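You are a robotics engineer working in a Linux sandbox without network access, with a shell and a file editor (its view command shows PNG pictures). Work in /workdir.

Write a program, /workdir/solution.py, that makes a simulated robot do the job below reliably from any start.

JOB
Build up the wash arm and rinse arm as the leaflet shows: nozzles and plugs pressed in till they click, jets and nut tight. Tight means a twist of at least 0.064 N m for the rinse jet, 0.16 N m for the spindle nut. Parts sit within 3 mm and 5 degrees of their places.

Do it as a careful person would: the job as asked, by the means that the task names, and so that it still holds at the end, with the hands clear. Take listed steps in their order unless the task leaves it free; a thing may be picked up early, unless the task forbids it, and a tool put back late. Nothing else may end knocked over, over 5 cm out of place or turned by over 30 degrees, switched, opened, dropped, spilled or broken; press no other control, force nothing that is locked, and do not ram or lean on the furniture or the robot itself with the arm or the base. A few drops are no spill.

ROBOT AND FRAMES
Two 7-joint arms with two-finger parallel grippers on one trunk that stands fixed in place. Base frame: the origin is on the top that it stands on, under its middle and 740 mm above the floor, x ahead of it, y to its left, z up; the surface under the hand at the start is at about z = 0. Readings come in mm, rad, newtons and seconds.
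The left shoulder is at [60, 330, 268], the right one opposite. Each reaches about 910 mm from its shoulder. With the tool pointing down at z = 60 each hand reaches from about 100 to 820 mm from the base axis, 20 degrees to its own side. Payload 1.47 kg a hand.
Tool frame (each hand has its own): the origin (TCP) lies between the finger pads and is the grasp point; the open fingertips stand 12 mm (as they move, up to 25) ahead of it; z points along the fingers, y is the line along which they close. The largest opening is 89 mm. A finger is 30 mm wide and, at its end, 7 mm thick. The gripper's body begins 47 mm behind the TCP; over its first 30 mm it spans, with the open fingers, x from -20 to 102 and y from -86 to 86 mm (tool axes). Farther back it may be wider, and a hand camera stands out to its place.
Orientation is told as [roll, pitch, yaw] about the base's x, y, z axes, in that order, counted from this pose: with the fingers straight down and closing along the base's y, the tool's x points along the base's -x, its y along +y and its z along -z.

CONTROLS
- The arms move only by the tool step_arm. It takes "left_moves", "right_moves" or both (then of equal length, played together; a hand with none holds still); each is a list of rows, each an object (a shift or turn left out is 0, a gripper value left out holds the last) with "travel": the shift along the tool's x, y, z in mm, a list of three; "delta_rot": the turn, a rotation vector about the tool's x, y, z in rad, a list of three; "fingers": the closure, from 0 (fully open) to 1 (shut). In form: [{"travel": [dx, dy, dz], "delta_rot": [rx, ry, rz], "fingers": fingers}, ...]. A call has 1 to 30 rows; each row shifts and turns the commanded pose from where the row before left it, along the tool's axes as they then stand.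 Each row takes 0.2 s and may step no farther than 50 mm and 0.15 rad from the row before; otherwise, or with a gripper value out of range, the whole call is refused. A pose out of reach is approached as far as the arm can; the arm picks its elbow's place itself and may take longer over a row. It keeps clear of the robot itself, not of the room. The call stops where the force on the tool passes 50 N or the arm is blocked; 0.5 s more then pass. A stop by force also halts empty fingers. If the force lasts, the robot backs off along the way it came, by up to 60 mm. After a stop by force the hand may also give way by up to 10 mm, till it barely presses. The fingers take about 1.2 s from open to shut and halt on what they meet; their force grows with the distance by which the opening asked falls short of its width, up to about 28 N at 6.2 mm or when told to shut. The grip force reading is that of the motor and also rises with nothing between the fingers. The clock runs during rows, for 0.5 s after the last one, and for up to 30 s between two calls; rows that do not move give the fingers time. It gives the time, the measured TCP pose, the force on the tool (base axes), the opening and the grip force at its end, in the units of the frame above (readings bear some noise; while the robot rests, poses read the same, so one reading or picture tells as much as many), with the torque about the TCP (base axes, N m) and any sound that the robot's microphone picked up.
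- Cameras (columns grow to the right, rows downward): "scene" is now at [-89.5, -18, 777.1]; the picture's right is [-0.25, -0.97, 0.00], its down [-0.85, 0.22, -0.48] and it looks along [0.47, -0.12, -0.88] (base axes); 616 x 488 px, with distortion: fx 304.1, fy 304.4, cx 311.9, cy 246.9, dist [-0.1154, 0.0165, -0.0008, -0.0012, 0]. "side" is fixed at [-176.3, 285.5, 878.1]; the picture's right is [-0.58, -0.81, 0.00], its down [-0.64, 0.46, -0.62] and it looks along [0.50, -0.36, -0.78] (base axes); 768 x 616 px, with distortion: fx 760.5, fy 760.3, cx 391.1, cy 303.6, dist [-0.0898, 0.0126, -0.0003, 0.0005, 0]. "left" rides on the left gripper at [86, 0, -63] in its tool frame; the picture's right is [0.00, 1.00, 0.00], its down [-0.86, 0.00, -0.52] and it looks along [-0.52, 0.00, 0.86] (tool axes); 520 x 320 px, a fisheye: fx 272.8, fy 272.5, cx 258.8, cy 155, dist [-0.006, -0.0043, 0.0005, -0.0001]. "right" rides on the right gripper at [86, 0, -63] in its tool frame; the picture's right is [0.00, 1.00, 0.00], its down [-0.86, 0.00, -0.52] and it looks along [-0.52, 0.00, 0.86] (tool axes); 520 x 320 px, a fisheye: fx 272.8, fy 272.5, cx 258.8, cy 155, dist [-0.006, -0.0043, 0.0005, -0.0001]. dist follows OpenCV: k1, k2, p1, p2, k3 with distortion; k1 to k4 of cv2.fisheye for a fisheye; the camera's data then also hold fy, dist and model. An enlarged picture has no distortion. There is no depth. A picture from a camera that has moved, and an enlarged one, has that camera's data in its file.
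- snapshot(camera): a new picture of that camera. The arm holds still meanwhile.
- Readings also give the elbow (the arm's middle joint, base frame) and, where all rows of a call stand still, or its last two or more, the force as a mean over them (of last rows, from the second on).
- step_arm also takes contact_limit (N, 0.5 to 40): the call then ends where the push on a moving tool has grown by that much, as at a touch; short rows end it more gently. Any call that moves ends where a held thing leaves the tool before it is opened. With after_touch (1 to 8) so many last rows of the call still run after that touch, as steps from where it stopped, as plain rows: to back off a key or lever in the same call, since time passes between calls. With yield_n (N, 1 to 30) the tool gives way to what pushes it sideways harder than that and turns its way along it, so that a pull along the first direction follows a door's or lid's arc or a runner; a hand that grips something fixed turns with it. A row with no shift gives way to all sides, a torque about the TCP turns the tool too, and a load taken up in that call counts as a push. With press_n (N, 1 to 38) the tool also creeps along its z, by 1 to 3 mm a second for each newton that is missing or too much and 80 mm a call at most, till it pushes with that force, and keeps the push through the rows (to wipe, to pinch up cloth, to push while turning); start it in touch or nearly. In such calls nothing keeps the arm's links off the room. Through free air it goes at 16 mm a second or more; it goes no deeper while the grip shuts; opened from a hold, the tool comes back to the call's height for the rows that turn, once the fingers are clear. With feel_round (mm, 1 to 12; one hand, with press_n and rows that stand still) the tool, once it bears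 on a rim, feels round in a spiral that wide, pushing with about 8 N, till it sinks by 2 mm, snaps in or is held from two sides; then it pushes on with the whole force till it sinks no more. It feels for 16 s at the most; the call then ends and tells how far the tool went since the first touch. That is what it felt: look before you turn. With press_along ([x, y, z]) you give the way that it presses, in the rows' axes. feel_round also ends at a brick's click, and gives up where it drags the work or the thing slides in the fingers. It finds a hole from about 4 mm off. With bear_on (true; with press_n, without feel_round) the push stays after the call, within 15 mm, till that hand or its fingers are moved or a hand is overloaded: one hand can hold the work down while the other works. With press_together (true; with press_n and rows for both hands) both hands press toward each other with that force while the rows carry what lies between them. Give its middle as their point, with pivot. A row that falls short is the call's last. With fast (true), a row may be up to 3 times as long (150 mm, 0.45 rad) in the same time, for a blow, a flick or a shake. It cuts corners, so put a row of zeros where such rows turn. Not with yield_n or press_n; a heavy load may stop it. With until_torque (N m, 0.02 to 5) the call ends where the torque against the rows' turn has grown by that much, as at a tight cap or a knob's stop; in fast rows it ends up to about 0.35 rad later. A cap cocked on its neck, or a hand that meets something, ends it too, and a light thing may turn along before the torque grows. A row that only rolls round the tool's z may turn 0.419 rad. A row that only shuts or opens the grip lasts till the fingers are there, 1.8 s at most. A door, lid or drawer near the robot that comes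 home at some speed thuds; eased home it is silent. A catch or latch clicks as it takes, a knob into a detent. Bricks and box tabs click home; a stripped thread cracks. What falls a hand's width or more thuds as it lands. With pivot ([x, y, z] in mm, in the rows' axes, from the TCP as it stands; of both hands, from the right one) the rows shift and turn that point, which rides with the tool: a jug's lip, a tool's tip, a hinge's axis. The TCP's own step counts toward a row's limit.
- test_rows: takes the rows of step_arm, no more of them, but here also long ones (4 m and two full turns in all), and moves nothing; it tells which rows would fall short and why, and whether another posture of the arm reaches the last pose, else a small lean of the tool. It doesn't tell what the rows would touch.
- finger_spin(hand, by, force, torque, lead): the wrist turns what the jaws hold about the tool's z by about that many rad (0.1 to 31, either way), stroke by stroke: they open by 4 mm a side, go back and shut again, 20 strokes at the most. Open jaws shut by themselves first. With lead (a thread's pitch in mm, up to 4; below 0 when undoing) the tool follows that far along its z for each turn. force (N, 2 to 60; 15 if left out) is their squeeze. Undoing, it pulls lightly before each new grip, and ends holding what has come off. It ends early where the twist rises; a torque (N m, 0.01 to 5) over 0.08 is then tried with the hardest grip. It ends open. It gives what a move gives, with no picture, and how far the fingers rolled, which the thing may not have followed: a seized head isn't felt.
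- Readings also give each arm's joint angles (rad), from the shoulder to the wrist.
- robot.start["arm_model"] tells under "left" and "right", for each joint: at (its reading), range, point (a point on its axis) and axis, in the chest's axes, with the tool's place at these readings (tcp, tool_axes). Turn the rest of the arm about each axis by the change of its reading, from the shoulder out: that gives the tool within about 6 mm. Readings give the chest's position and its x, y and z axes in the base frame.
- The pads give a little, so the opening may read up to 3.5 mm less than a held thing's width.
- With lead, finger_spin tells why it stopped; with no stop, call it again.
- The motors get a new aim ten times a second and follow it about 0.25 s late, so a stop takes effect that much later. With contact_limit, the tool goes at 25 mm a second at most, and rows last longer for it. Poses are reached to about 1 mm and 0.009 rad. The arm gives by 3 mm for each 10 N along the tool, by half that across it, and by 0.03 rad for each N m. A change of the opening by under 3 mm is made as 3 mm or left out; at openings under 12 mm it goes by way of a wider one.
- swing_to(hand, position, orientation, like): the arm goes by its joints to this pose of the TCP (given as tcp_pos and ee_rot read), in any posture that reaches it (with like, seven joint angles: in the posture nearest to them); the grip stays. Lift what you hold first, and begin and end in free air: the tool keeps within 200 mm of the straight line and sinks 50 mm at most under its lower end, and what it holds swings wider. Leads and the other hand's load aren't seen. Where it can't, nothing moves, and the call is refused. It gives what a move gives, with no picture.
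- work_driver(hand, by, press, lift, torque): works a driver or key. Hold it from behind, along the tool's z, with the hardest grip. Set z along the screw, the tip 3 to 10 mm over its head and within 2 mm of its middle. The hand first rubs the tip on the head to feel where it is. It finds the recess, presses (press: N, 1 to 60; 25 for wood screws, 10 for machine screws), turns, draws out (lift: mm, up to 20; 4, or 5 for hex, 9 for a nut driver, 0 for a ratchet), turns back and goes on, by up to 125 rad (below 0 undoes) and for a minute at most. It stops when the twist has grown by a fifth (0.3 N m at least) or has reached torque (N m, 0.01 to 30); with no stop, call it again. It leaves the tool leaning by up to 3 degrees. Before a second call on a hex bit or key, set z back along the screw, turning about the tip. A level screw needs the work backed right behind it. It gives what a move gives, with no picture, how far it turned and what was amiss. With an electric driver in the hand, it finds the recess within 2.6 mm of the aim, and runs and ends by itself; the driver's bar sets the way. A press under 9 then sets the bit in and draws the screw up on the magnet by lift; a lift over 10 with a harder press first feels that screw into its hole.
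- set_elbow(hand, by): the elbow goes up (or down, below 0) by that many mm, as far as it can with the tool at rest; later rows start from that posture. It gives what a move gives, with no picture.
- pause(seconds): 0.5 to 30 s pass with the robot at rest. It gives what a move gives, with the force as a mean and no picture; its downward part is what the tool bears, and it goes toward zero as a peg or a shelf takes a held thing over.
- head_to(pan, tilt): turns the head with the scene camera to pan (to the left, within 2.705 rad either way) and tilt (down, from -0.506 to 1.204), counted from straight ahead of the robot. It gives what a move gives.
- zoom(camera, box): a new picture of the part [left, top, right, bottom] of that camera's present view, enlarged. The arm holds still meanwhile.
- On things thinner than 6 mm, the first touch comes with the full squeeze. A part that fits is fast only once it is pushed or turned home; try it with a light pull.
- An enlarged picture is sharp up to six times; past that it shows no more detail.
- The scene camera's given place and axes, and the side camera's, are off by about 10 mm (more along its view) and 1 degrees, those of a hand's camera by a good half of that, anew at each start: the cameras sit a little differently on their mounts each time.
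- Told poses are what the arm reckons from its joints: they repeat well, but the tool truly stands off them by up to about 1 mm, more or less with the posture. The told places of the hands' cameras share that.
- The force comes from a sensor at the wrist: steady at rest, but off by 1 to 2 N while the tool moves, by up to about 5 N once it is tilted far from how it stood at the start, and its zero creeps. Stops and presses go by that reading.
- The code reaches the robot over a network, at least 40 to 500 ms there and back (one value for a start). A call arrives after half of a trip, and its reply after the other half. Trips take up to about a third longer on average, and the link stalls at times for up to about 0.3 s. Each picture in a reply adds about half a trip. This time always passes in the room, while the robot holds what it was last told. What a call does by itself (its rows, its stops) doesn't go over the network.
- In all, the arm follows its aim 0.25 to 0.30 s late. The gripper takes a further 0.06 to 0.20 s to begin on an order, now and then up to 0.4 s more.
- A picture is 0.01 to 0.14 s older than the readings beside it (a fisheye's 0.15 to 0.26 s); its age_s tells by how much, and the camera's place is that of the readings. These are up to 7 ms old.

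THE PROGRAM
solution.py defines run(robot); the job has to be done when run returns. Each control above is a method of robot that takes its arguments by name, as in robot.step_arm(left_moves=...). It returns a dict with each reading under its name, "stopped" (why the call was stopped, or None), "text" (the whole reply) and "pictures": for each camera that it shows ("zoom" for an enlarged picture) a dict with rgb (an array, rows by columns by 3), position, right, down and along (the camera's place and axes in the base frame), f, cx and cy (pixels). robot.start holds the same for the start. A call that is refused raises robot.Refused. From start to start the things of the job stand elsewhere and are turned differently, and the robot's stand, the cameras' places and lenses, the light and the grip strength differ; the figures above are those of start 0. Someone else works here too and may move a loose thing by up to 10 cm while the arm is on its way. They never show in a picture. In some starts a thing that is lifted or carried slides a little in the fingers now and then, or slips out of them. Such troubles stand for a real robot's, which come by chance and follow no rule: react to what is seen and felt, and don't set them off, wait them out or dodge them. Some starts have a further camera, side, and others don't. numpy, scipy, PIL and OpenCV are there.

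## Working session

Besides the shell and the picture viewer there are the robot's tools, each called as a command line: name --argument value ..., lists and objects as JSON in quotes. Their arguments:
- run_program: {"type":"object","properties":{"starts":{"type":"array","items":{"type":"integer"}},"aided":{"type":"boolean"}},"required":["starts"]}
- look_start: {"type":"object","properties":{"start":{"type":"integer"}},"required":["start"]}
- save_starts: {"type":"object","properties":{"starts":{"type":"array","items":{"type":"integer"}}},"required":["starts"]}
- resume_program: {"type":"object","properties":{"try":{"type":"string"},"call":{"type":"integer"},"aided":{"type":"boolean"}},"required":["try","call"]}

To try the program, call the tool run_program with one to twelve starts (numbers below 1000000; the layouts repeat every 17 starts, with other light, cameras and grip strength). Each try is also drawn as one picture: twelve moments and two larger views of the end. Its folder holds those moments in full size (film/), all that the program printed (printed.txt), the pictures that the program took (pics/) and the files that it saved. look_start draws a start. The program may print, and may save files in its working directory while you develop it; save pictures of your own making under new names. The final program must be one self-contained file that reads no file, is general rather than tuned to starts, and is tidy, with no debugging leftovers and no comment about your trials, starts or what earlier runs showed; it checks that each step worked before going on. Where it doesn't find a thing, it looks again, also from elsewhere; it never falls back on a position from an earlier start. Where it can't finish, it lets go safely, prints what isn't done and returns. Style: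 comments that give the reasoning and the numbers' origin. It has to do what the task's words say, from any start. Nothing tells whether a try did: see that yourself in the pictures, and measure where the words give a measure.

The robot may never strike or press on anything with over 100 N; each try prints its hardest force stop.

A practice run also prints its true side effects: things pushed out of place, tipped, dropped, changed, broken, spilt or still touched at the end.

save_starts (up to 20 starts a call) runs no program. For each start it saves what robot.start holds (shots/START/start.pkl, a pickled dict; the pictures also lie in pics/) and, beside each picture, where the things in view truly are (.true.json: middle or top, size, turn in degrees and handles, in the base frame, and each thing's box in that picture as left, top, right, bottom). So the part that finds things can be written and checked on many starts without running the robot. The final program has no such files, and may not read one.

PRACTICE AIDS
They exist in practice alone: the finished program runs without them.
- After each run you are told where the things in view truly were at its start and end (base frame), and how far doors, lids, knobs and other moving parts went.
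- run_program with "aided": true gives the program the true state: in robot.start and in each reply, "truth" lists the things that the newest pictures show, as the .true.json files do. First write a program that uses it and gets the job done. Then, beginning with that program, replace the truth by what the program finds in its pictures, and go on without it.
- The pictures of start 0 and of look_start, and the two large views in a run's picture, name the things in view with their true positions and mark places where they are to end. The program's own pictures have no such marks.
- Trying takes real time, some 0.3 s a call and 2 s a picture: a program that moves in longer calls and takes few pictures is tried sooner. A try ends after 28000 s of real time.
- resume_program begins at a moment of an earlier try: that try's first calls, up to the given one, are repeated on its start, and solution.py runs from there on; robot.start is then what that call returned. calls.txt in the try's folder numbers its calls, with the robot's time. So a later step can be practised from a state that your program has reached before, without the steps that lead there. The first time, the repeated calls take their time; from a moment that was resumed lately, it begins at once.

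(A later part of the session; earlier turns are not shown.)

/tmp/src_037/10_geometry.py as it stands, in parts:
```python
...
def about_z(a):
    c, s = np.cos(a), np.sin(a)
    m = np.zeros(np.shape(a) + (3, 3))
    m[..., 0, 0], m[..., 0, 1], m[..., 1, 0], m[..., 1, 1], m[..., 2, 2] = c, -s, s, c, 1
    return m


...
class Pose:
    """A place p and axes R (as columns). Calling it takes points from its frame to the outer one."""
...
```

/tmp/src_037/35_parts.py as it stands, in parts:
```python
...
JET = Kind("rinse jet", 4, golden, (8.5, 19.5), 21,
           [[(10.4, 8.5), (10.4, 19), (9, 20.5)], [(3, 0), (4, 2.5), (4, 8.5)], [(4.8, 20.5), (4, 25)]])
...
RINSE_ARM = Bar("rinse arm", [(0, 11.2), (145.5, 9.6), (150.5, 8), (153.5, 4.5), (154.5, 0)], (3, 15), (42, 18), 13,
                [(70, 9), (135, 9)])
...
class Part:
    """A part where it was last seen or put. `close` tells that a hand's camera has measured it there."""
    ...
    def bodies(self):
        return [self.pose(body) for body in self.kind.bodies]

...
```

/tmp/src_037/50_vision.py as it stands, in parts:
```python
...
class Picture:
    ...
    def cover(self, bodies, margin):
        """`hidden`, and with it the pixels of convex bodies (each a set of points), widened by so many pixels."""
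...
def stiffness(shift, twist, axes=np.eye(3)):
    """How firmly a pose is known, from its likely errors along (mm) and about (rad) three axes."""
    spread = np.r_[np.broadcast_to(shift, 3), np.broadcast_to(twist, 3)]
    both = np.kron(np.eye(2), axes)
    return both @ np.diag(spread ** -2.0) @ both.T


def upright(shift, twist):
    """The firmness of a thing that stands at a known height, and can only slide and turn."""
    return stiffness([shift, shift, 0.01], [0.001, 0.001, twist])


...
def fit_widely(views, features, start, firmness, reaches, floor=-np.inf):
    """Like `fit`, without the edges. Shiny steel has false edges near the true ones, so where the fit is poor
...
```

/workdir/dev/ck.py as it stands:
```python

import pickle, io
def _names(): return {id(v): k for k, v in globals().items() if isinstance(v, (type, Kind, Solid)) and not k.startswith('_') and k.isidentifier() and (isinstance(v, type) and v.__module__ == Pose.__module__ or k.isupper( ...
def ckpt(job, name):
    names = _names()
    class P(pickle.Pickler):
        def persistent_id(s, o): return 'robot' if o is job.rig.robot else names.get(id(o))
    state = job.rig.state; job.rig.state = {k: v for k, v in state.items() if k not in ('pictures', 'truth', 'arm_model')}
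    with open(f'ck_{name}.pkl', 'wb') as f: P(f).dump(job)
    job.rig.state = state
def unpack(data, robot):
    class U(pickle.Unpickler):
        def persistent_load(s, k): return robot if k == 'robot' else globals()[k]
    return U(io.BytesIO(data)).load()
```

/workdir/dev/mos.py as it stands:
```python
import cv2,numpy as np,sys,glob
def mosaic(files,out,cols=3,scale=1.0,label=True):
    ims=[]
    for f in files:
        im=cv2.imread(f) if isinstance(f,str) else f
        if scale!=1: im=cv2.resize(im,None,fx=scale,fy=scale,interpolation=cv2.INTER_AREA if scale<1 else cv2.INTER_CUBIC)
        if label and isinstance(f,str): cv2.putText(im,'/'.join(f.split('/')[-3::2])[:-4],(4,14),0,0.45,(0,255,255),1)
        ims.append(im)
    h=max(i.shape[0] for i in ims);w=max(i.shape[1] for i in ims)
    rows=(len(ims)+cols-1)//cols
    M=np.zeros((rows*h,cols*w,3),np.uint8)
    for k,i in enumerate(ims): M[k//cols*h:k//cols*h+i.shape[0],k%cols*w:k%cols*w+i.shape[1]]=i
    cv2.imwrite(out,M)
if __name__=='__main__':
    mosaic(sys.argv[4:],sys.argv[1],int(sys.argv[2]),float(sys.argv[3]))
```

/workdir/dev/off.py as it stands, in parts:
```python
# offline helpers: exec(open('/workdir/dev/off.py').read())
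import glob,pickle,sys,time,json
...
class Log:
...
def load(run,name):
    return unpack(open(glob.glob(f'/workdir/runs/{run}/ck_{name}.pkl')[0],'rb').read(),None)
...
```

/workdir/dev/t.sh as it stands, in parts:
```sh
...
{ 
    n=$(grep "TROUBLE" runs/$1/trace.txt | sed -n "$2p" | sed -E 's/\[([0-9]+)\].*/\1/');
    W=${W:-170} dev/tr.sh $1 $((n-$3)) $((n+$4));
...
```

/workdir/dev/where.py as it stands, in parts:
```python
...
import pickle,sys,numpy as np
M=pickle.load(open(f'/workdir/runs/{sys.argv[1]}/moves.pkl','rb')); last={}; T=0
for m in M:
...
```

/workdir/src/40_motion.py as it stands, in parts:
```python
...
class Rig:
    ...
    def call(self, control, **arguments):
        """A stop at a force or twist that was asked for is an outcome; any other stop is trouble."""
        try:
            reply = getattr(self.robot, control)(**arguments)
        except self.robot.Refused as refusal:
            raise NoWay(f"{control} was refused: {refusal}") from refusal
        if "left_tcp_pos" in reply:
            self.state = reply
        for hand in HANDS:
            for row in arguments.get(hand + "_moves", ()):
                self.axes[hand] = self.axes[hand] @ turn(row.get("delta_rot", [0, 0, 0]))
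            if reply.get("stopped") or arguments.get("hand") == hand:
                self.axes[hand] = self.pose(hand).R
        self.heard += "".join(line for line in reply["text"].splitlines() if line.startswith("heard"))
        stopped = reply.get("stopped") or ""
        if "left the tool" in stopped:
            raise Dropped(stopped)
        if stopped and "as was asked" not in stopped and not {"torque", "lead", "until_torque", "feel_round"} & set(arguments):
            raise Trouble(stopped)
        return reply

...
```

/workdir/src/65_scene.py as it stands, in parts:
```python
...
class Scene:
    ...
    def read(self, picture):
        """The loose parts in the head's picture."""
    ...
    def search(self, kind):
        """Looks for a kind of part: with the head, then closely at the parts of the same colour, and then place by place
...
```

```bash
cd /workdir && cat src/30_bench.py src/35_parts.py
```

```text
# ---------------------------------------------------------------- the bench

MAT_TOP, RACK_TOP, SOCKET_FLOOR = 8.0, 20.0, 10.0       # a part in a rack's hole sits with its lower end at the last
CLUTTER_TOP = 44.0      # no loose part stands higher than this

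# What is fixed, in the frame of the mat (origin on the table under its middle), measured in calibrated pictures.
MAT = Solid([-170, -340, 0], [170, 340, MAT_TOP])
RACKS = {"left": Solid([-80, 176, MAT_TOP], [70, 320, RACK_TOP]), "right": Solid([-80, -322, MAT_TOP], [15, -230, RACK_TOP])}
RESTS = [Solid([x - 31, y - 5, MAT_TOP], [x + 31, y + 5, 16]) for x, y in ((-130, 20), (-130, -180), (122, 218), (122, -18))]
TABLE = Solid([-900, -1500, -100], [900, 900, 0])
SURROUNDINGS = [
    Solid([-1500, 601.5, -100], [900, 900, 2000]),                                  # the wall on the left
    Solid([420, -1500, -100], [900, 900, 2000]),                                    # the wall ahead
    Solid([0, -225, -5], [200, 225, 315], Pose([188, 0, 0], about_y(0.52))),        # the leaflet on its stand
    Solid([-400, -1500, 0], [300, -630, 400])]                                      # the next work place
# The head's mast between the arms, in the base frame: the plate that sticks out ahead, the foot, the pole and the head.
MAST = [Solid([-160, -28, 106], [81, 28, 124]), cylinder(52, 0, 106), Solid([-220, -50, 0], [25, 50, 760]),
        Solid([-260, -110, 700], [-20, 110, 950])]


# ---------------------------------------------------------------- the parts

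def ramp(value, low, high):
    return np.clip((value - low) / (high - low), 0, 1)


def ratio(rgb, a, b):
    """The log ratio of two channels: it hardly changes between light and shade. The 8 calms the grain in the dark."""
    return np.log((rgb[..., a] + 8) / (rgb[..., b] + 8))


# How like a colour each pixel is, from 0 to 1, in pictures balanced so that the racks' white is 200.
def bluish(rgb):        # the mat
    return ramp(ratio(rgb, 2, 0), 0.25, 0.6)


def not_bluish(rgb):
    return 1 - bluish(rgb)


def blue(rgb):          # blue over green is 0.4 for the mat and 0.7 for a nozzle
    return ramp(ratio(rgb, 2, 1), 0.47, 0.62)


def red(rgb):           # red over green is 0.2 to 0.4 for yellow and brass, 0.7 for orange and 1.3 for red; less in glare
    return ramp(ratio(rgb, 0, 1), 0.25, 0.55) * ramp(ratio(rgb, 1, 2), 0.6, 0.35)


def orange(rgb):
    return ramp(ratio(rgb, 0, 1), 0.3, 0.55) * ramp(ratio(rgb, 1, 2), 0.15, 0.4)


def golden(rgb):        # brass turns olive where it mirrors the mat
    return ramp(np.abs(ratio(rgb, 0, 1) - 0.1), 0.52, 0.4) * ramp(ratio(rgb, 1, 2), 0.1, 0.45) * ramp(ratio(rgb, 0, 2), -0.1, 0.2)


def green(rgb):
    return ramp(ratio(rgb, 1, 0), 0.25, 0.55) * ramp(ratio(rgb, 1, 2), 0.0, 0.2)


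def black(rgb):
    return ramp(rgb.max(-1), 85, 45) * ramp(np.abs(ratio(rgb, 2, 0)), 0.55, 0.3)


def white(rgb):
    return ramp(rgb.min(-1), 110, 150)


def lathe(profile, at=(0, 0, 0), count=36):
    """Points on a body of revolution, from pairs of radius and height."""
    angles = np.linspace(0, 2 * np.pi, count, endpoint=False)
    return np.concatenate([np.c_[r * np.cos(angles), r * np.sin(angles), np.full(count, h)] for r, h in profile]) + at


def slab(quarter, *heights):
    """Points on a prism, from a quarter of its outline."""
    return np.array([[i * x, j * y, h] for x, y in quarter for i in (1, -1) for j in (1, -1) for h in heights], float)


def end_face(body, side):
    return body[side * body[:, 2] > (side * body[:, 2]).max() - 0.1]


class Feature:
    """Edges to look for: the outline of convex bodies, less what lies behind `front`. `signal` tells the colour
    inside it. With `facing` (+1 or -1) it is a face that shows only from that end of the part."""

    def __init__(self, bodies, signal=None, spacing=1.0, facing=0, front=()):
        self.bodies, self.signal, self.spacing, self.facing, self.front = list(bodies), signal, spacing, facing, list(front)


class Kind:
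    """One kind of part. Its frame has z up along its axis when it is fitted, and the origin in the middle of the
    band that the fingers take it by. Heights are given from its lower end. `bodies` are convex, the main one first."""

    def __init__(self, name, count, colour, band, width, bodies, bore=0.0):
        self.name, self.count, self.colour, self.width, self.bore = name, count, colour, width, bore
        self.middle, self.band = np.mean(band), (band[1] - band[0]) / 2
        self.bodies = [(body if isinstance(body, np.ndarray) else lathe(body)) - UP * self.middle for body in bodies]
        self.points = np.concatenate(self.bodies)
        self.top, self.radius = self.points[:, 2].max(), norm(self.points).max()
        self.solids = [cylinder(norm(b[:, :2]).max(), b[:, 2].min(), b[:, 2].max()) for b in self.bodies]
        self.balls = np.array([[0, 0, 0, self.radius]])
        # How far along z the middle of its outline lies.
        self.bulk = np.average([s.pose.p[2] for s in self.solids], weights=[s.half[0] * s.half[2] for s in self.solids])
        self.bands = [(0.0, self.band, width)]      # where it can be gripped: the middle along z, half the length, the width
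        self.features = [Feature(self.bodies, colour)]
        for side in (1, -1):
            ends = [(side * body[:, 2]).max() for body in self.bodies]
            beyond = [body for body, end in zip(self.bodies, ends) if end > ends[0]]
            self.features += [Feature([end_face(self.bodies[0], side)], facing=side, front=beyond)]
            self.features += [Feature([end_face(body, side)], facing=side) for body in beyond]
            if bore:
                self.features += [Feature([lathe([(bore / 2, side * (max(ends) - 0.8))])], facing=side)]


class Bar(Kind):
    """A spray arm: a bar along x with holes, and a hub. Its polished sides mirror what is round them, so only the
    edges of its top faces are looked for."""

    def __init__(self, name, quarter, bar, hub, bore, holes):
        super().__init__(name, 1, None, (0, hub[1]), hub[0], [slab(quarter, *bar), [(hub[0] / 2, 0), (hub[0] / 2, hub[1])]], bore)
        self.face, self.half_widths = bar[1] - self.middle, np.array(quarter, float)
        self.rims = {side * x: lathe([(size / 2, self.face)], [side * x, 0, 0]) for x, size in holes for side in (1, -1)}
        self.solids[0] = Solid(self.bodies[0].min(0), self.bodies[0].max(0))
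        self.balls = np.array([[x, 0, 0, hub[0] / 2] for x in np.linspace(-0.92, 0.92, 15) * quarter[-1][0]])
        self.features = [Feature([end_face(self.bodies[0], 1)], spacing=4, front=self.bodies[1:]),
                         Feature(self.rims.values(), spacing=1.5), Feature([end_face(self.bodies[1], 1)], spacing=2),
                         Feature([lathe([(bore / 2, self.top - 0.8)])], spacing=1.5)]


def washer(name, colour, outer, bore, height):
    return Kind(name, 1, colour, (0, height), outer, [[(outer / 2, 0), (outer / 2, height)]], bore)


# All sizes in mm, measured in enlarged pictures of calibrated cameras and by gripping.
SEAL = washer("seal ring", green, 54, 35, 8)
THRUST = washer("thrust washer", white, 46, 13, 8)
SPACER = washer("spacer sleeve", golden, 28, 13, 16)
TOP_WASHER = washer("top washer", orange, 32, 13, 8)
BUSH = Kind("bearing bush", 1, black, (22, 31), 38, [[(19, 22.3), (19, 30.7)], [(9, 0), (10, 1), (10, 22.3)]], 13)
NOZZLE = Kind("wash nozzle", 6, blue, (10, 21.5), 20.8, [[(10.4, 10), (10.4, 21.5), (6, 26)], [(3.6, 0), (5.1, 1.5), (5.1, 10)]])
PLUG = Kind("end plug", 2, red, (10.5, 25), 25, [[(12.1, 10.5), (12.1, 24.6), (10.7, 26)], [(5.5, 0), (7, 1.5), (7, 10.5)]])
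JET = Kind("rinse jet", 4, golden, (8.5, 19.5), 21,
           [[(10.4, 8.5), (10.4, 19), (9, 20.5)], [(3, 0), (4, 2.5), (4, 8.5)], [(4.8, 20.5), (4, 25)]])
NUT = Kind("spindle nut", 1, black, (12.5, 25), 35.7, [[(17.8, 12.5), (17.8, 25)], [(11.5, 0), (11.5, 12.5)]])
for stemmed in (BUSH, NOZZLE, PLUG, JET, NUT):      # the second body is the stem
    stemmed.bands.append((stemmed.solids[1].pose.p[2], stemmed.solids[1].half[2] - 1, 2 * stemmed.solids[1].half[0]))
LOBES = [(12.1, 7), (17.4, 1.9)]        # the nut's knob is a star: three bars with pointed ends and a chamfered top
STAR = [np.r_[slab(LOBES, -6, 5.6), slab(0.95 * np.array(LOBES), 6.4)] @ about_z(k * np.pi / 3) for k in range(3)]
NUT.features = [Feature(STAR, black)] + [Feature([end_face(b, side) for b in STAR], facing=side) for side in (1, -1)]
WASH_ARM = Bar("wash arm", [(0, 24), (185, 17.6), (192, 15), (197.5, 9), (199.5, 0)], (0, 20), (58, 26), 21,
               [(60, 11), (100, 11), (140, 11), (180, 14.6)])
RINSE_ARM = Bar("rinse arm", [(0, 11.2), (145.5, 9.6), (150.5, 8), (153.5, 4.5), (154.5, 0)], (3, 15), (42, 18), 13,
                [(70, 9), (135, 9)])
ARMS = (WASH_ARM, RINSE_ARM)
SMALL_KINDS = (SEAL, THRUST, SPACER, TOP_WASHER, BUSH, NOZZLE, PLUG, JET, NUT)

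# The manifold's origin is on the table under its axis, so its heights are those of the base frame.
MANIFOLD = Kind("manifold", 1, None, (0, 0), 140, [
    [(69.4, 8), (69.4, 19.3)], [(34.4, 28.8), (30, 39)], [(16.5, 39), (16.5, 46), (15, 47.5)], [(6, 48), (6, 132.4)],
    [(4, 132.4), (4, 145.5), (3.2, 146.4)]])
MANIFOLD.solids += [cylinder(62.5, 19, 25), cylinder(48, 19, 29)]       # the bolts' heads, and the foot's slope
MANIFOLD.features = [Feature([lathe([(69.4, 19.3)], count=90)], spacing=3, front=MANIFOLD.bodies[1:]),
                     Feature([lathe([(5.4, 24.1)], 57 * toward(np.pi / 4 + k * np.pi / 2)) for k in range(4)], spacing=2,
                             front=MANIFOLD.bodies[1:]),
                     Feature([lathe([(30, 39.2)], count=60)], spacing=2, front=MANIFOLD.bodies[2:]),
                     Feature(MANIFOLD.bodies[3:], spacing=1.5)]


class Part:
    """A part where it was last seen or put. `close` tells that a hand's camera has measured it there."""

    def __init__(self, kind, pose, share=1.0, close=False):
        self.kind, self.pose, self.share, self.close = kind, pose, share, close
        self.carried = []       # the parts that are fitted to it

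    def move(self, pose):
        for part in self.carried:
            part.move(pose * self.pose.inverse() * part.pose)
        self.pose = pose

    def blend(self, pose):
        """Goes halfway to a new finding, where that is no surer than the earlier ones."""
        self.move(Pose((self.pose.p + pose.p) / 2, turn(turn_of(pose.R @ self.pose.R.T) / 2) @ self.pose.R))

    def heights(self):
        z = self.pose(self.kind.points)[:, 2]
        return z.min(), z.max()

    def bounds(self):
        """Solids that surely hold the part. From the head alone, it isn't sure which way a turned part lies."""
        if self.close or self.kind in ARMS or len(self.kind.bodies) == 1:
            return [solid.grown(1 if self.close else 4) for solid in self.solids()]
        low, high = self.heights()
        return [cylinder(self.kind.radius + 3, low - 4, high + 5, Pose(level(self.pose.p)))]

    def bodies(self):
        return [self.pose(body) for body in self.kind.bodies]

    def solids(self):
        return [solid.moved(self.pose) for solid in self.kind.solids]

    def tilt(self):
        return np.degrees(angle_between(self.pose.z, UP))

    def __repr__(self):  #DEV
        return f"{self.kind.name.split()[-1] if self.kind in (NOZZLE, PLUG, JET, NUT, BUSH) else self.kind.name.split()[0]}{np.round(self.pose.p, 1)} t{self.tilt():.0f} a{np.degrees(heading(self.pose.z if self.tilt() > 30 and self.tilt() < 150 else self.pose.x)):.0f} s{self.share:.2f}{'' if self.close else '?'}"  #DEV
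```

```bash
cd /workdir && sed -n 1,332p src/50_vision.py
```

```text
# ---------------------------------------------------------------- pictures

class Camera:
    """A camera's lens, and what calibration adds: its true seat on the mount and the colour of its white."""

    def __init__(self, name, data):
        self.name, self.size = name, data["rgb"].shape[1::-1]
        self.matrix = np.array([[data["f"], 0, data["cx"]], [0, data["fy"], data["cy"]], [0, 0, 1]])
        self.distortion, self.fisheye = np.array(data["dist"], float), data["model"] == "fisheye"
        self.mount, self.white = Pose([0, 0, 0]), np.ones(3)

    def pixels(self, points):
        """Where points, given in the camera's frame, fall in its plain (distorted) view."""
        project = cv2.fisheye.projectPoints if self.fisheye else cv2.projectPoints
        return project(points.reshape(-1, 1, 3), np.zeros(3), np.zeros(3), self.matrix, self.distortion)[0].reshape(-1, 2)


def told_pose(data):
    u, _, vt = np.linalg.svd(np.stack([data["right"], data["down"], data["along"]], 1))
    return Pose(data["position"], u @ vt)


class Picture:
    """A picture without distortion. `hidden` marks the pixels that the robot itself covers."""

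    def __init__(self, rgb, pose, f, centre):
        self.rgb, self.pose, self.f, self.centre = rgb, pose, f, np.array(centre, float)
        self.hidden = np.zeros(rgb.shape[:2], np.uint8)

    def project(self, points):
        c = self.pose.local(points)
        return self.f * c[..., :2] / np.maximum(c[..., 2:], 1.0) + self.centre

    def rays(self, uv):
        return np.concatenate([(uv - self.centre) / self.f, np.ones(np.shape(uv)[:-1] + (1,))], -1) @ self.pose.R.T

    def hit(self, uv, z):
        """Where the lines of sight meet the level z."""
        rays = self.rays(np.asarray(uv, float))
        return self.pose.p + rays * (z - self.pose.p[2]) / rays[..., 2:]

    def scale(self, point):
        """Pixels per mm at a point."""
        return self.f / max(self.pose.local(point)[2], 1.0)

    @staticmethod
    def sample(image, uv, outside=0):
        uv = uv.astype(np.float32)
        return cv2.remap(image, uv[..., 0], uv[..., 1], cv2.INTER_LINEAR, borderValue=outside)

    def cover(self, bodies, margin):
        """`hidden`, and with it the pixels of convex bodies (each a set of points), widened by so many pixels."""
        mask = self.hidden.copy()
        for points in bodies:
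            points = points[self.pose.local(points)[:, 2] > 8]
            if len(points) > 2:
                hull = cv2.convexHull(self.project(points).clip(-8000, 8000).astype(np.int32))
                cv2.fillConvexPoly(mask, hull, 255)
                cv2.polylines(mask, [hull], True, 255, 1 + 2 * int(margin))
        return mask

    def shows(self, uv, mask):
        return self.sample(mask, uv[None], 255)[0] == 0 if len(uv) else np.zeros(0, bool)


def overhead(pictures, low, high, scale):
    """Joins pictures taken from one place into one that looks straight down from there, so that things on the
    table have the same size all over it: `scale` pixels per mm, between the corners low and high."""
    eye = pictures[0].pose.p
    whole = Picture(np.zeros((int((high[0] - low[0]) * scale), int((high[1] - low[1]) * scale), 3), np.float32),
                    Pose(eye, [[0, -1, 0], [-1, 0, 0], [0, 0, -1]]), eye[2] * scale,
                    [(high[1] - eye[1]) * scale, (high[0] - eye[0]) * scale])
    table = whole.hit(np.moveaxis(np.indices(whole.hidden.shape)[::-1], 0, -1), 0.0)
    best = np.zeros(whole.hidden.shape)
    for picture in pictures:
        uv = picture.project(table)
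        depth = np.minimum(uv, np.array(picture.hidden.shape[::-1]) - 1 - uv).min(-1)
        chosen = (depth > best) & (picture.sample(picture.hidden, uv) == 0)
        whole.rgb[chosen], best[chosen] = picture.sample(picture.rgb, uv)[chosen], depth[chosen]
    whole.hidden[best == 0] = 255
    return whole


def find_rectangle(picture, signal, size, z, middle, span, yaws):
    """The pose of the level rectangle, within `span` of a place, that holds most of a signal and has least of it round."""
    step, best = 2.0, (-np.inf, None)
    along = np.arange(-span - max(size) / 2 - 20, span + max(size) / 2 + 20, step)
    grid = np.stack(np.meshgrid(along, along, [0], indexing="ij"), -1)[:, :, 0]
    inner, outer = [tuple(2 * int((s + extra) / step / 2) + 1 for s in size[::-1]) for extra in (0, 30)]
    for yaw in yaws:
        frame = Pose([middle[0], middle[1], z], about_z(yaw))
        uv = picture.project(frame(grid))
        value = (signal(picture.sample(picture.rgb, uv)) - 0.5) * (picture.sample(picture.hidden, uv, 255) == 0)
        score = 2 * cv2.boxFilter(value, -1, inner, normalize=False) - cv2.boxFilter(value, -1, outer, normalize=False)
        score[np.abs(grid).max(-1) > span] = -np.inf
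        if score.max() > best[0]:
            best = score.max(), Pose(frame(grid.reshape(-1, 3)[score.argmax()]), frame.R)
    return best[1]


# ---------------------------------------------------------------- fitting outlines

def outline(picture, feature, pose, spacing):
    """Points on a feature's outline, `spacing` pixels apart, and their outward normals in the picture."""
    hulls = []
    for body in feature.bodies + feature.front:
        points = pose(body)
        uv = picture.project(points)
        order = cv2.convexHull(uv.astype(np.float32), returnPoints=False).ravel()
        sides = uv[np.r_[order[1:], order[0]]] - uv[order]
        hulls.append((points[order], uv[order], unit(sides[:, ::-1] * [1, -1]), norm(sides)))
    found, normals = [], []
    for i, (corners, _, outward, lengths) in enumerate(hulls[:len(feature.bodies)]):
        ends = np.cumsum(lengths)
        along = np.arange(spacing / 2, min(ends[-1], 8000), spacing)
        k = np.searchsorted(ends, along)
        points = corners[k] + (1 - (ends[k] - along) / lengths[k])[:, None] * (corners[(k + 1) % len(corners)] - corners[k])
        uv, free = picture.project(points), np.ones(len(k), bool)
        for _, other, other_outward, _ in hulls[:i] + hulls[i + 1:]:
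            free &= (uv @ other_outward.T - (other * other_outward).sum(1)).max(1) > 1.5
        found.append(points[free])
        normals.append(outward[k][free])
    return np.concatenate(found), np.concatenate(normals)


def both_sides(profiles):
    """The means over the three pixels before and the three after each place along profiles."""
    sums = np.cumsum(profiles, 1) / 3
    return sums[:, 4:-6] - sums[:, 1:-9], sums[:, 8:-2] - sums[:, 5:-5]


def find_edges(picture, signal, uv, normals, reach):
    """Looks along each normal, `reach` pixels either way, for the sharpest step: shadows and mirror images on the
    table are blurred. A step that leaves the signal's colour is preferred, but glare can wash any colour out.
    The edge is put at the middle of the change, as blur doesn't shift that. Gives the places and the steps."""
    along = np.arange(-reach - 5, reach + 6)
    colours = picture.sample(picture.rgb, uv[:, None] + along[:, None] * normals[:, None])
    inner, outer = both_sides(np.sqrt(colours))
    drop = np.sqrt(norm(inner - outer) / 5)
    if signal:
        inner, outer = both_sides(signal(colours))
        drop = drop * (0.8 + 0.6 * (inner - outer))
    best = (drop * (1 - 0.3 * (along[5:-5] / reach) ** 2)).argmax(1)
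    rows, near = np.arange(len(uv))[:, None], best[:, None] + np.arange(2, 9)
    change = ((colours[rows, near + 1] - colours[rows, near - 1]) ** 2).sum(-1) ** 1.5 + 1e-6
    return uv + ((change * along[near]).sum(1) / change.sum(1))[:, None] * normals, drop[rows[:, 0], best]


class Edges:
    """Edges found in a picture for points of a model. Each edge and the camera span a plane that its point has to lie in."""

    def __init__(self, picture, mask, pose, features, reach, floor):
        self.eye, scale = picture.pose.p, picture.scale(pose.p)
        points, planes, drops = [np.zeros((0, 3))], [np.zeros((0, 3))], [np.zeros(0)]
        end_on = unit(self.eye - pose.p) @ pose.z
        for feature in features:
            if feature.facing and feature.facing * end_on < 0.2:
                continue
            found, normals = outline(picture, feature, pose, max(feature.spacing * scale, 2.5))
            uv = picture.project(found)
            shown = picture.shows(uv + 4 * normals, mask) & picture.shows(uv - 4 * normals, mask) & (found[:, 2] > floor)
            if shown.any():
                uv, drop = find_edges(picture, feature.signal, uv[shown], normals[shown], max(2, int(reach * scale)))
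                points.append(pose.local(found[shown]))
                planes.append(unit(np.cross(picture.rays(uv), picture.rays(uv + normals[shown, ::-1] * [-1, 1]))))
                drops.append(drop)
        self.points, self.planes = np.concatenate(points), np.concatenate(planes)
        self.weights = ramp(np.concatenate(drops), 0.25, 0.5)

    def misses(self, pose):
        return ((pose(self.points) - self.eye) * self.planes).sum(1)


def stiffness(shift, twist, axes=np.eye(3)):
    """How firmly a pose is known, from its likely errors along (mm) and about (rad) three axes."""
    spread = np.r_[np.broadcast_to(shift, 3), np.broadcast_to(twist, 3)]
    both = np.kron(np.eye(2), axes)
    return both @ np.diag(spread ** -2.0) @ both.T


def upright(shift, twist):
    """The firmness of a thing that stands at a known height, and can only slide and turn."""
    return stiffness([shift, shift, 0.01], [0.001, 0.001, twist])


def fit(views, features, start, firmness, reaches=(5, 2.5, 1.2, 0.8), floor=-np.inf):
    """Moves a model from `start` till its outlines lie on the edges in the views (pairs of picture and mask).
    What lies under the level `floor` is hidden. Gives the pose, the share of the outline that has an edge on it, and the edges."""
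    pose = start
    for reach in reaches:
        edges = [Edges(picture, mask, pose, features, reach, floor) for picture, mask in views]
        planes, weights = np.concatenate([e.planes for e in edges]), np.concatenate([e.weights for e in edges])
        if len(weights) < 8:
            return start, 0.0, edges
        noise = max(0.15, reach / 4)
        for _ in range(4):
            misses = np.concatenate([e.misses(pose) for e in edges])
            slopes = np.c_[planes, np.cross(np.concatenate([e.points for e in edges]) @ pose.R.T, planes)]
            # Neighbouring edges err together, so that about six of them tell as much as a single one would.
            weighted = slopes.T * weights / (noise ** 2 + misses ** 2) / 6
            off = np.r_[pose.p - start.p, turn_of(pose.R @ start.R.T)]
            step = -np.linalg.solve(weighted @ slopes + firmness, weighted @ misses + firmness @ off)
            pose = Pose(pose.p + step[:3], turn(step[3:]) @ pose.R)
    misses = np.concatenate([e.misses(pose) for e in edges])
    return pose, float(np.mean(weights / (1 + (misses / (0.3 + 0.3 * reaches[-1])) ** 4))), edges


def fit_widely(views, features, start, firmness, reaches, floor=-np.inf):
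    """Like `fit`, without the edges. Shiny steel has false edges near the true ones, so where the fit is poor
    it is begun again from poses that are drawn as widely as the firmness allows."""
    pose, share, _ = fit(views, features, start, firmness, reaches, floor)
    if share < 0.6:
        draws = np.random.default_rng(0).multivariate_normal(np.zeros(6), 2 * np.linalg.inv(firmness), 50)
        fits = [fit(views, features, Pose(start.p + d[:3], turn(d[3:]) @ start.R), firmness, reaches, floor) for d in draws]
        best = max(fits, key=lambda entry: entry[1])
        if best[1] > max(0.55, share + 0.1):
            return best[:2]
    return pose, share


# ---------------------------------------------------------------- recognising parts

def peaks(score, least, apart):
    """The pixels where a score is highest within a distance, the highest first."""
    rows, columns = np.nonzero((score > least) & (score == ndimage.maximum_filter(score, 1 + 2 * int(apart * 0.7))))
    kept = []
    for k in np.argsort(-score[rows, columns]):
        uv = np.array([columns[k], rows[k]], float)
        if all(norm(uv - other) > apart for other in kept):
            kept.append(uv)
    return kept


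def blobs(flat, kind):
    """Lines of sight to the patches of a kind's colour and size in an overhead picture."""
    radius = min(kind.width / 2, 25) * flat.f / (flat.pose.p[2] - 20)
    reach = int(radius * 1.5) + 1
    distance = np.hypot(*np.mgrid[-reach:reach + 1, -reach:reach + 1]) / radius
    inside = ramp(distance, 1.05, 0.8) * (distance > 0.9 * kind.bore / kind.width)
    around = (distance > 1.15) & (distance < 1.5)
    template = (inside / inside.sum() - 0.6 * around / around.sum()).astype(np.float32)
    rgb = flat.rgb
    if kind.colour is black:        # against its own background, as the table is dark in places and glares in others
        background = cv2.medianBlur(rgb.max(-1).clip(0, 255).astype(np.uint8), 4 * int(radius) + 1)
        rgb = rgb * (105 / np.clip(background, 60, 150).astype(np.float32))[..., None]
    score = cv2.filter2D(kind.colour(rgb) * (flat.hidden == 0), -1, template, borderType=cv2.BORDER_CONSTANT)
    return peaks(score, 0.36, 1.3 * radius)


def search_outline(flat, kind, z, yaws):
    """The likeliest level poses of a steel part, whose origin lies at about the height z, by matching the
    directions of its edges all over an overhead picture. Directions are doubled, so that the sign doesn't count."""
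    shade = np.sqrt(flat.rgb)
    field = ((cv2.Sobel(shade, -1, 1, 0) + 1j * cv2.Sobel(shade, -1, 0, 1)) ** 2).sum(-1)
    field *= ramp(np.sqrt(np.abs(field)), 1, 5) / (np.abs(field) + 1e-6) * (cv2.dilate(flat.hidden, np.ones((5, 5))) == 0)
    size = [fft.next_fast_len(n + 120) for n in field.shape]
    spectrum = fft.fft2(ndimage.gaussian_filter(field, 1.0).astype(np.complex64), size)
    face, found = kind.bodies[0][:, 2].max(), []
    for yaw in yaws:
        template, pose = np.zeros(size, np.complex64), Pose(flat.hit([0, 0], z + face), about_z(yaw))
        for feature in kind.features[:2]:
            points, normals = outline(flat, Feature(body * [1, 1, 0] for body in feature.bodies), pose, 1.0)
            u, v = flat.project(points).round().astype(int).T
            template[v, u] = (normals @ [1, 1j]) ** 2
        score = fft.ifft2(spectrum * fft.fft2(template).conj()).real[:field.shape[0], :field.shape[1]]
        v, u = np.unravel_index(score.argmax(), score.shape)
        found.append((score[v, u] / np.abs(template).sum(), Pose(flat.hit([u, v], z + face) - face * UP, pose.R)))
    return [pose for _, pose in sorted(found, key=lambda entry: -entry[0])[:5]]


def rest_on(kind, axes, place, floor):
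    """The pose in which a part with these axes touches the level `floor`."""
    return Pose([place[0], place[1], floor - (kind.points @ axes[2]).min()], axes)


def tilted(*tilts):
    return [about_z(k * np.pi / 6) @ about_y(np.radians(tilt)) for tilt in tilts for k in range(12)]


def attitudes(kind):
    """The ways in which a part may lie. One with a stem lies on the side of its head, but the bush tips on to
    its stem, by atan(9 / 22), and a jet may also rest on its spout, by atan(5 / 4.5)."""
    upright = [about_z(k * np.pi / 9) for k in range(3 if kind is NUT else 1)]
    if len(kind.bodies) == 1:
        return upright + [about_z(k * np.pi / 4) @ about_y(np.pi / 2) for k in range(4 if kind is SPACER else 0)]
    return upright + [about_y(np.pi) @ axes for axes in upright] + tilted(*{BUSH: [68], JET: [90, 138]}.get(kind, [90]))


def coloured(picture, mask, part):
    """How far a part's outline is filled with its colour: 0.7 or more for a real one, little for a fit to stray edges."""
    uv = picture.project(np.concatenate([0.7 * body + 0.3 * body.mean(0) for body in part.bodies()]))
    uv = uv[picture.shows(uv, mask)]
    return part.kind.colour(picture.sample(picture.rgb, uv[None])).mean() if len(uv) else 0.0


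def recognise(views, kind, sight, floors):
    """The best fit of a kind of part on a line of sight (a picture and a pixel). It is first tried in each way that it
    can rest on one of the levels `floors`. It is then let free, as it may lean on something."""
    def refit(part, height, tilt, reaches):
        spin = 0.25 if kind is NUT or abs(part.pose.z[2]) < 0.9 else tilt
        in_socket = SOCKET_FLOOR in floors and part.pose.z[2] > 0.99 and abs(part.pose.p[2] - kind.middle - SOCKET_FLOOR) < 1.5
        return Part(kind, *fit(views, kind.features, part.pose, stiffness([4, 4, height], [tilt, tilt, spin]), reaches,
                               RACK_TOP if in_socket else -np.inf)[:2], close)

    def best(parts, count=1):
        return sorted(parts, key=lambda part: -part.share)[:count]

    def rested(ways, offsets=(0,)):
        for axes in ways:
            for floor in floors:
                if floor != SOCKET_FLOOR or (axes[2, 2] > 0.99 and kind in (NOZZLE, PLUG, JET)):
                    middle = sight[0].hit(sight[1], rest_on(kind, axes, np.zeros(2), floor)(kind.bulk * UP)[2])
                    for offset in offsets:
                        yield refit(Part(kind, Pose(middle - kind.bulk * axes[:, 2] + offset, axes)), 0.05, 0.002,
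                                    (0.25 * kind.width, 0.13 * kind.width, 1.5))

    close = len(views) > 1
    resting = list(rested(attitudes(kind)))
    if kind.colour is black and best(resting)[0].share < 0.65:      # its shadow may have drawn the line of sight aside
        resting += rested(attitudes(kind), [0.22 * kind.width * toward(k * np.pi / 3) for k in range(6)])
    # The arm's own reckoning is off by up to 1 mm, so the height is not held quite fast.
    fine = (1.5, 1, 0.8, 0.8) if close else (2, 1.5, 1.5)
    part = best(refit(part, 0.12, 0.002, fine) for part in best(resting, 3))[0]
    if part.share > (0.9 if close else 0.7):
        return part
    starts = best(resting, 4)
    if close and part.share < 0.75:
        starts += best(rested(tilted(30, 60, 120, 150)), 5)
    leaning = best(refit(part, 3 if close else 1, 0.2, (5, 4, 3) + fine) for part in starts)[0]
    return leaning if leaning.share > part.share + 0.25 * (1.05 - part.share) else part
```

```bash
cd /workdir && cat > /tmp/tilt.py <<'E'
exec(open('/workdir/dev/off.py').read())
import re
say=print
def vecs(l): return [np.array([float(x) for x in m.split()]) for m in re.findall(r'\[([-\d.\s]+)\]',l[l.index(']')+1:])]
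rows=[]
for d in sorted(glob.glob('/workdir/runs/033_*')):
    run=d.split('/')[-1]; T=open(d+'/trace.txt').read().split('\n')
    try: L=Log(run)
    except Exception: continue
    M={m[0]:m for m in pickle.load(open(d+'/moves.pkl','rb'))}
    reach=None; jets=[]
    for i,l in enumerate(T):
        m=re.search(r'===== rinse jet at ([-+]\d+)',l)
        if m: reach=int(m.group(1)); jets.append(reach)
        if '===== top' in l: reach=None
        if reach and 'refit rinse' in l and 'in hand' in ''.join(T[i-2:i]):
            pic=int(l.split('pic')[1]); v=vecs(l); p0=v[0]; yaw=float(re.search(r' a(-?\d+)',l).group(1))
            nxt=[k for k in range(i,min(i+40,len(T))) if '   rolled' in T[k]]
            if not nxt: continue
            k=nxt[0]; c=int(T[k][1:T[k].index(']')])
            sp=[x for x in T[k:k+8] if '   spin' in x]
            if not sp: continue
            c2=int(sp[0][1:sp[0].index(']')])
            P=L[pic]; hand=P.meta['name']
            a=np.array(M[c][3][hand+'_tcp_pos']); b=np.array(M[c2][3][hand+'_tcp_pos'])
            fa=vecs(T[k])[1]
            pose=Pose(p0,about_z(np.radians(yaw)))
            held=Part(JET,Pose(*P.meta['held'][1:]))
            others=[Part(JET,pose*Pose([r,0,JET.middle-1.3])) for r in jets[:-1]]+[held]
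            views=[(P,P.cover([b_ for o in others for b_ in o.bodies()],3))]
            res=[]
            for firm in (upright(1.5,0.01),stiffness([1.2,1.2,0.01],[0.001,0.02,0.01],pose.R),stiffness([0.8,1.2,0.3],[0.005,0.03,0.01],pose.R)):
                f,sh=fit_widely(views,RINSE_ARM.features,pose,firm,(3,2,1.2,0.8))
                res.append((f([reach,0,6])-pose([reach,0,6]),sh))
            nom=pose([reach,0,6])
            print(run[-2:],hand[0],reach,'true',(a-nom)[:2],(b-nom)[:2],'| refit',*[f'{r} {s:.2f}' for r,s in res])
            rows.append((reach,((a+b)/2-nom)[:2],[r for r,_ in res]))
for reach in (70,-70,135,-135):
    R=[r for r in rows if r[0]==reach]
    print(reach,'nominal',np.sqrt(np.mean([r[1]**2 for r in R],0)),*[np.sqrt(np.mean([(r[1]-r[2][k][:2])**2 for r in R],0)) for k in range(3)], 'bias',np.mean([r[1] for r in R],0),*[np.mean([(r[1]-r[2][k][:2]) for r in R],0) for k in range(3)])
E
OMP_NUM_THREADS=1 python3 /tmp/tilt.py 2>&1 | sed -E 's/ +/ /g; s/\[ /[/g; s/ \]/]/g' | grep -v " 70 true\| 135 true"
```

```text
51 r -70 true [0.1 0.3] [0.3 -0.3] | refit [0.17 0.35 -0.01] 0.84 [0.44 0.59 -0.62] 0.84 [0.42 0.59 -0.63] 0.84
51 r -135 true [-0.9 0.1] [0.3 -0.1] | refit [1.96 0.86 0.02] 0.77 [0.94 -0.46 2.77] 0.81 [0.67 -0.81 3.47] 0.80
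52 r -70 true [-0.11 0.22] [0.19 -0.18] | refit [1.08 0.62 0.01] 0.78 [0.71 0.61 0.72] 0.80 [0.59 0.61 0.91] 0.80
52 r -135 true [1.08 1.36] [0.48 0.96] | refit [2.19 1.05 0.02] 0.75 [1.55 0.06 2.85] 0.90 [1.05 -0.29 3.74] 0.91
54 r -70 true [0.09 0.12] [0.29 0.22] | refit [0.57 0.08 -0.] 0.82 [0.59 0.05 -0.04] 0.80 [0.48 0.14 0.13] 0.82
54 r -135 true [0.08 1.06] [0.18 1.36] | refit [0.29 1.69 0.02] 0.68 [-0.1 0.39 3.21] 0.77 [0.05 0.24 3.54] 0.81
56 r -70 true [-0.9 0.2] [-1.1 -0.3] | refit [0.17 0.4 -0.] 0.79 [0.17 0.37 0.] 0.80 [0.21 0.38 -0.07] 0.80
56 r -135 true [0.4 0.8] [0.6 0.1] | refit [1.67 2.09 0.02] 0.80 [0.68 1. 2.26] 0.84 [0.44 0.74 2.77] 0.85
57 r -70 true [0.6 0.] [1.8 0.8] | refit [1.19 -0.24 -0.] 0.83 [1.19 -0.24 -0.04] 0.83 [0.98 -0.11 0.27] 0.83
57 r -135 true [-0.6 1.] [0.5 1.3] | refit [0.45 2.06 0.01] 0.63 [0.24 0.53 3.99] 0.80 [0.3 0.5 4.06] 0.81
59 r -70 true [-0.7 -0.4] [-0.6 -0.5] | refit [-0.34 -0.22 -0.] 0.85 [-0.23 -0.62 -0.7] 0.88 [-0.1 -0.95 -1.23] 0.90
59 r -135 true [0.4 -1.7] [1.1 -1.4] | refit [1.88 -0.95 0.02] 0.82 [1.07 -1.83 1.81] 0.85 [0.72 -2.18 2.51] 0.86
60 r -70 true [-1.2 0.] [-0.8 0.1] | refit [-1.05 -0.42 0.] 0.74 [-1.02 -0.41 -0.04] 0.74 [-0.7 -0.72 -0.67] 0.76
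60 r -135 true [0.1 -1.9] [-2.3 -0.4] | refit [1.62 -1.38 0.02] 0.82 [0.06 -0.59 2.75] 0.85 [-0.03 -0.54 2.91] 0.84
61 r -70 true [-1.2 0.4] [-0.8 -0.4] | refit [-1.12 0.24 -0.] 0.71 [-1.05 0.31 -0.15] 0.71 [-0.74 0.54 -0.66] 0.71
61 r -135 true [-1.2 3.7] [-0.2 0.5] | refit [0.28 1.08 0.02] 0.64 [0.02 -0.28 4.18] 0.84 [0.06 -0.28 4.18] 0.84
62 r -70 true [0.6 -0.4] [0.2 -0.3] | refit [1.34 0.69 -0.] 0.85 [1.31 0.66 0.01] 0.85 [1.2 0.56 0.18] 0.83
62 r -135 true [-0.2 0.3] [0.7 0.7] | refit [2.07 2.46 0.03] 0.84 [1.09 1.33 2.37] 0.87 [0.8 1.01 3.01] 0.88
64 r -70 true [-1.4 1.3] [-1.1 0.4] | refit [-0.87 1.28 -0.] 0.80 [-0.63 1.52 -0.59] 0.79 [-0.41 1.72 -1.03] 0.80
64 r -135 true [-1.5 2.3] [-1.4 2.] | refit [0.88 3.17 0.15] 0.80 [-1.57 1.75 4.59] 0.85 [-1.07 2. 3.71] 0.84
65 r -70 true [-0.7 -1.1] [0.1 -1.] | refit [-0.93 -0.9 -0.01] 0.84 [-0.92 -1.03 -0.18] 0.85 [-0.9 -1.1 -0.27] 0.86
65 r -135 true [0.5 -2.] [0.4 -1.5] | refit [0.9 -1.23 0.02] 0.80 [0.22 -1.88 1.49] 0.83 [0.11 -1.97 1.69] 0.86
70 nominal [0.87 0.77] [0.56 0.48] [0.5 0.31] [0.5 0.32] bias [-0.46 -0.14] [-0.29 0.05] [-0.21 0.06] [-0.26 0.09]
-70 nominal [0.78 0.46] [0.61 0.5] [0.59 0.53] [0.61 0.59] bias [-0.29 -0.04] [-0.31 -0.21] [-0.34 -0.2] [-0.38 -0.19]
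135 nominal [0.63 0.94] [0.45 0.38] [0.41 0.57] [0.48 0.65] bias [-0.27 0.04] [-0.33 0.08] [-0.36 0.31] [-0.33 0.43]
-135 nominal [0.71 1.36] [1.58 1.01] [0.68 0.94] [0.56 1.] bias [-0.07 0.39] [-1.36 -0.6] [-0.45 0.39] [-0.35 0.53]
```

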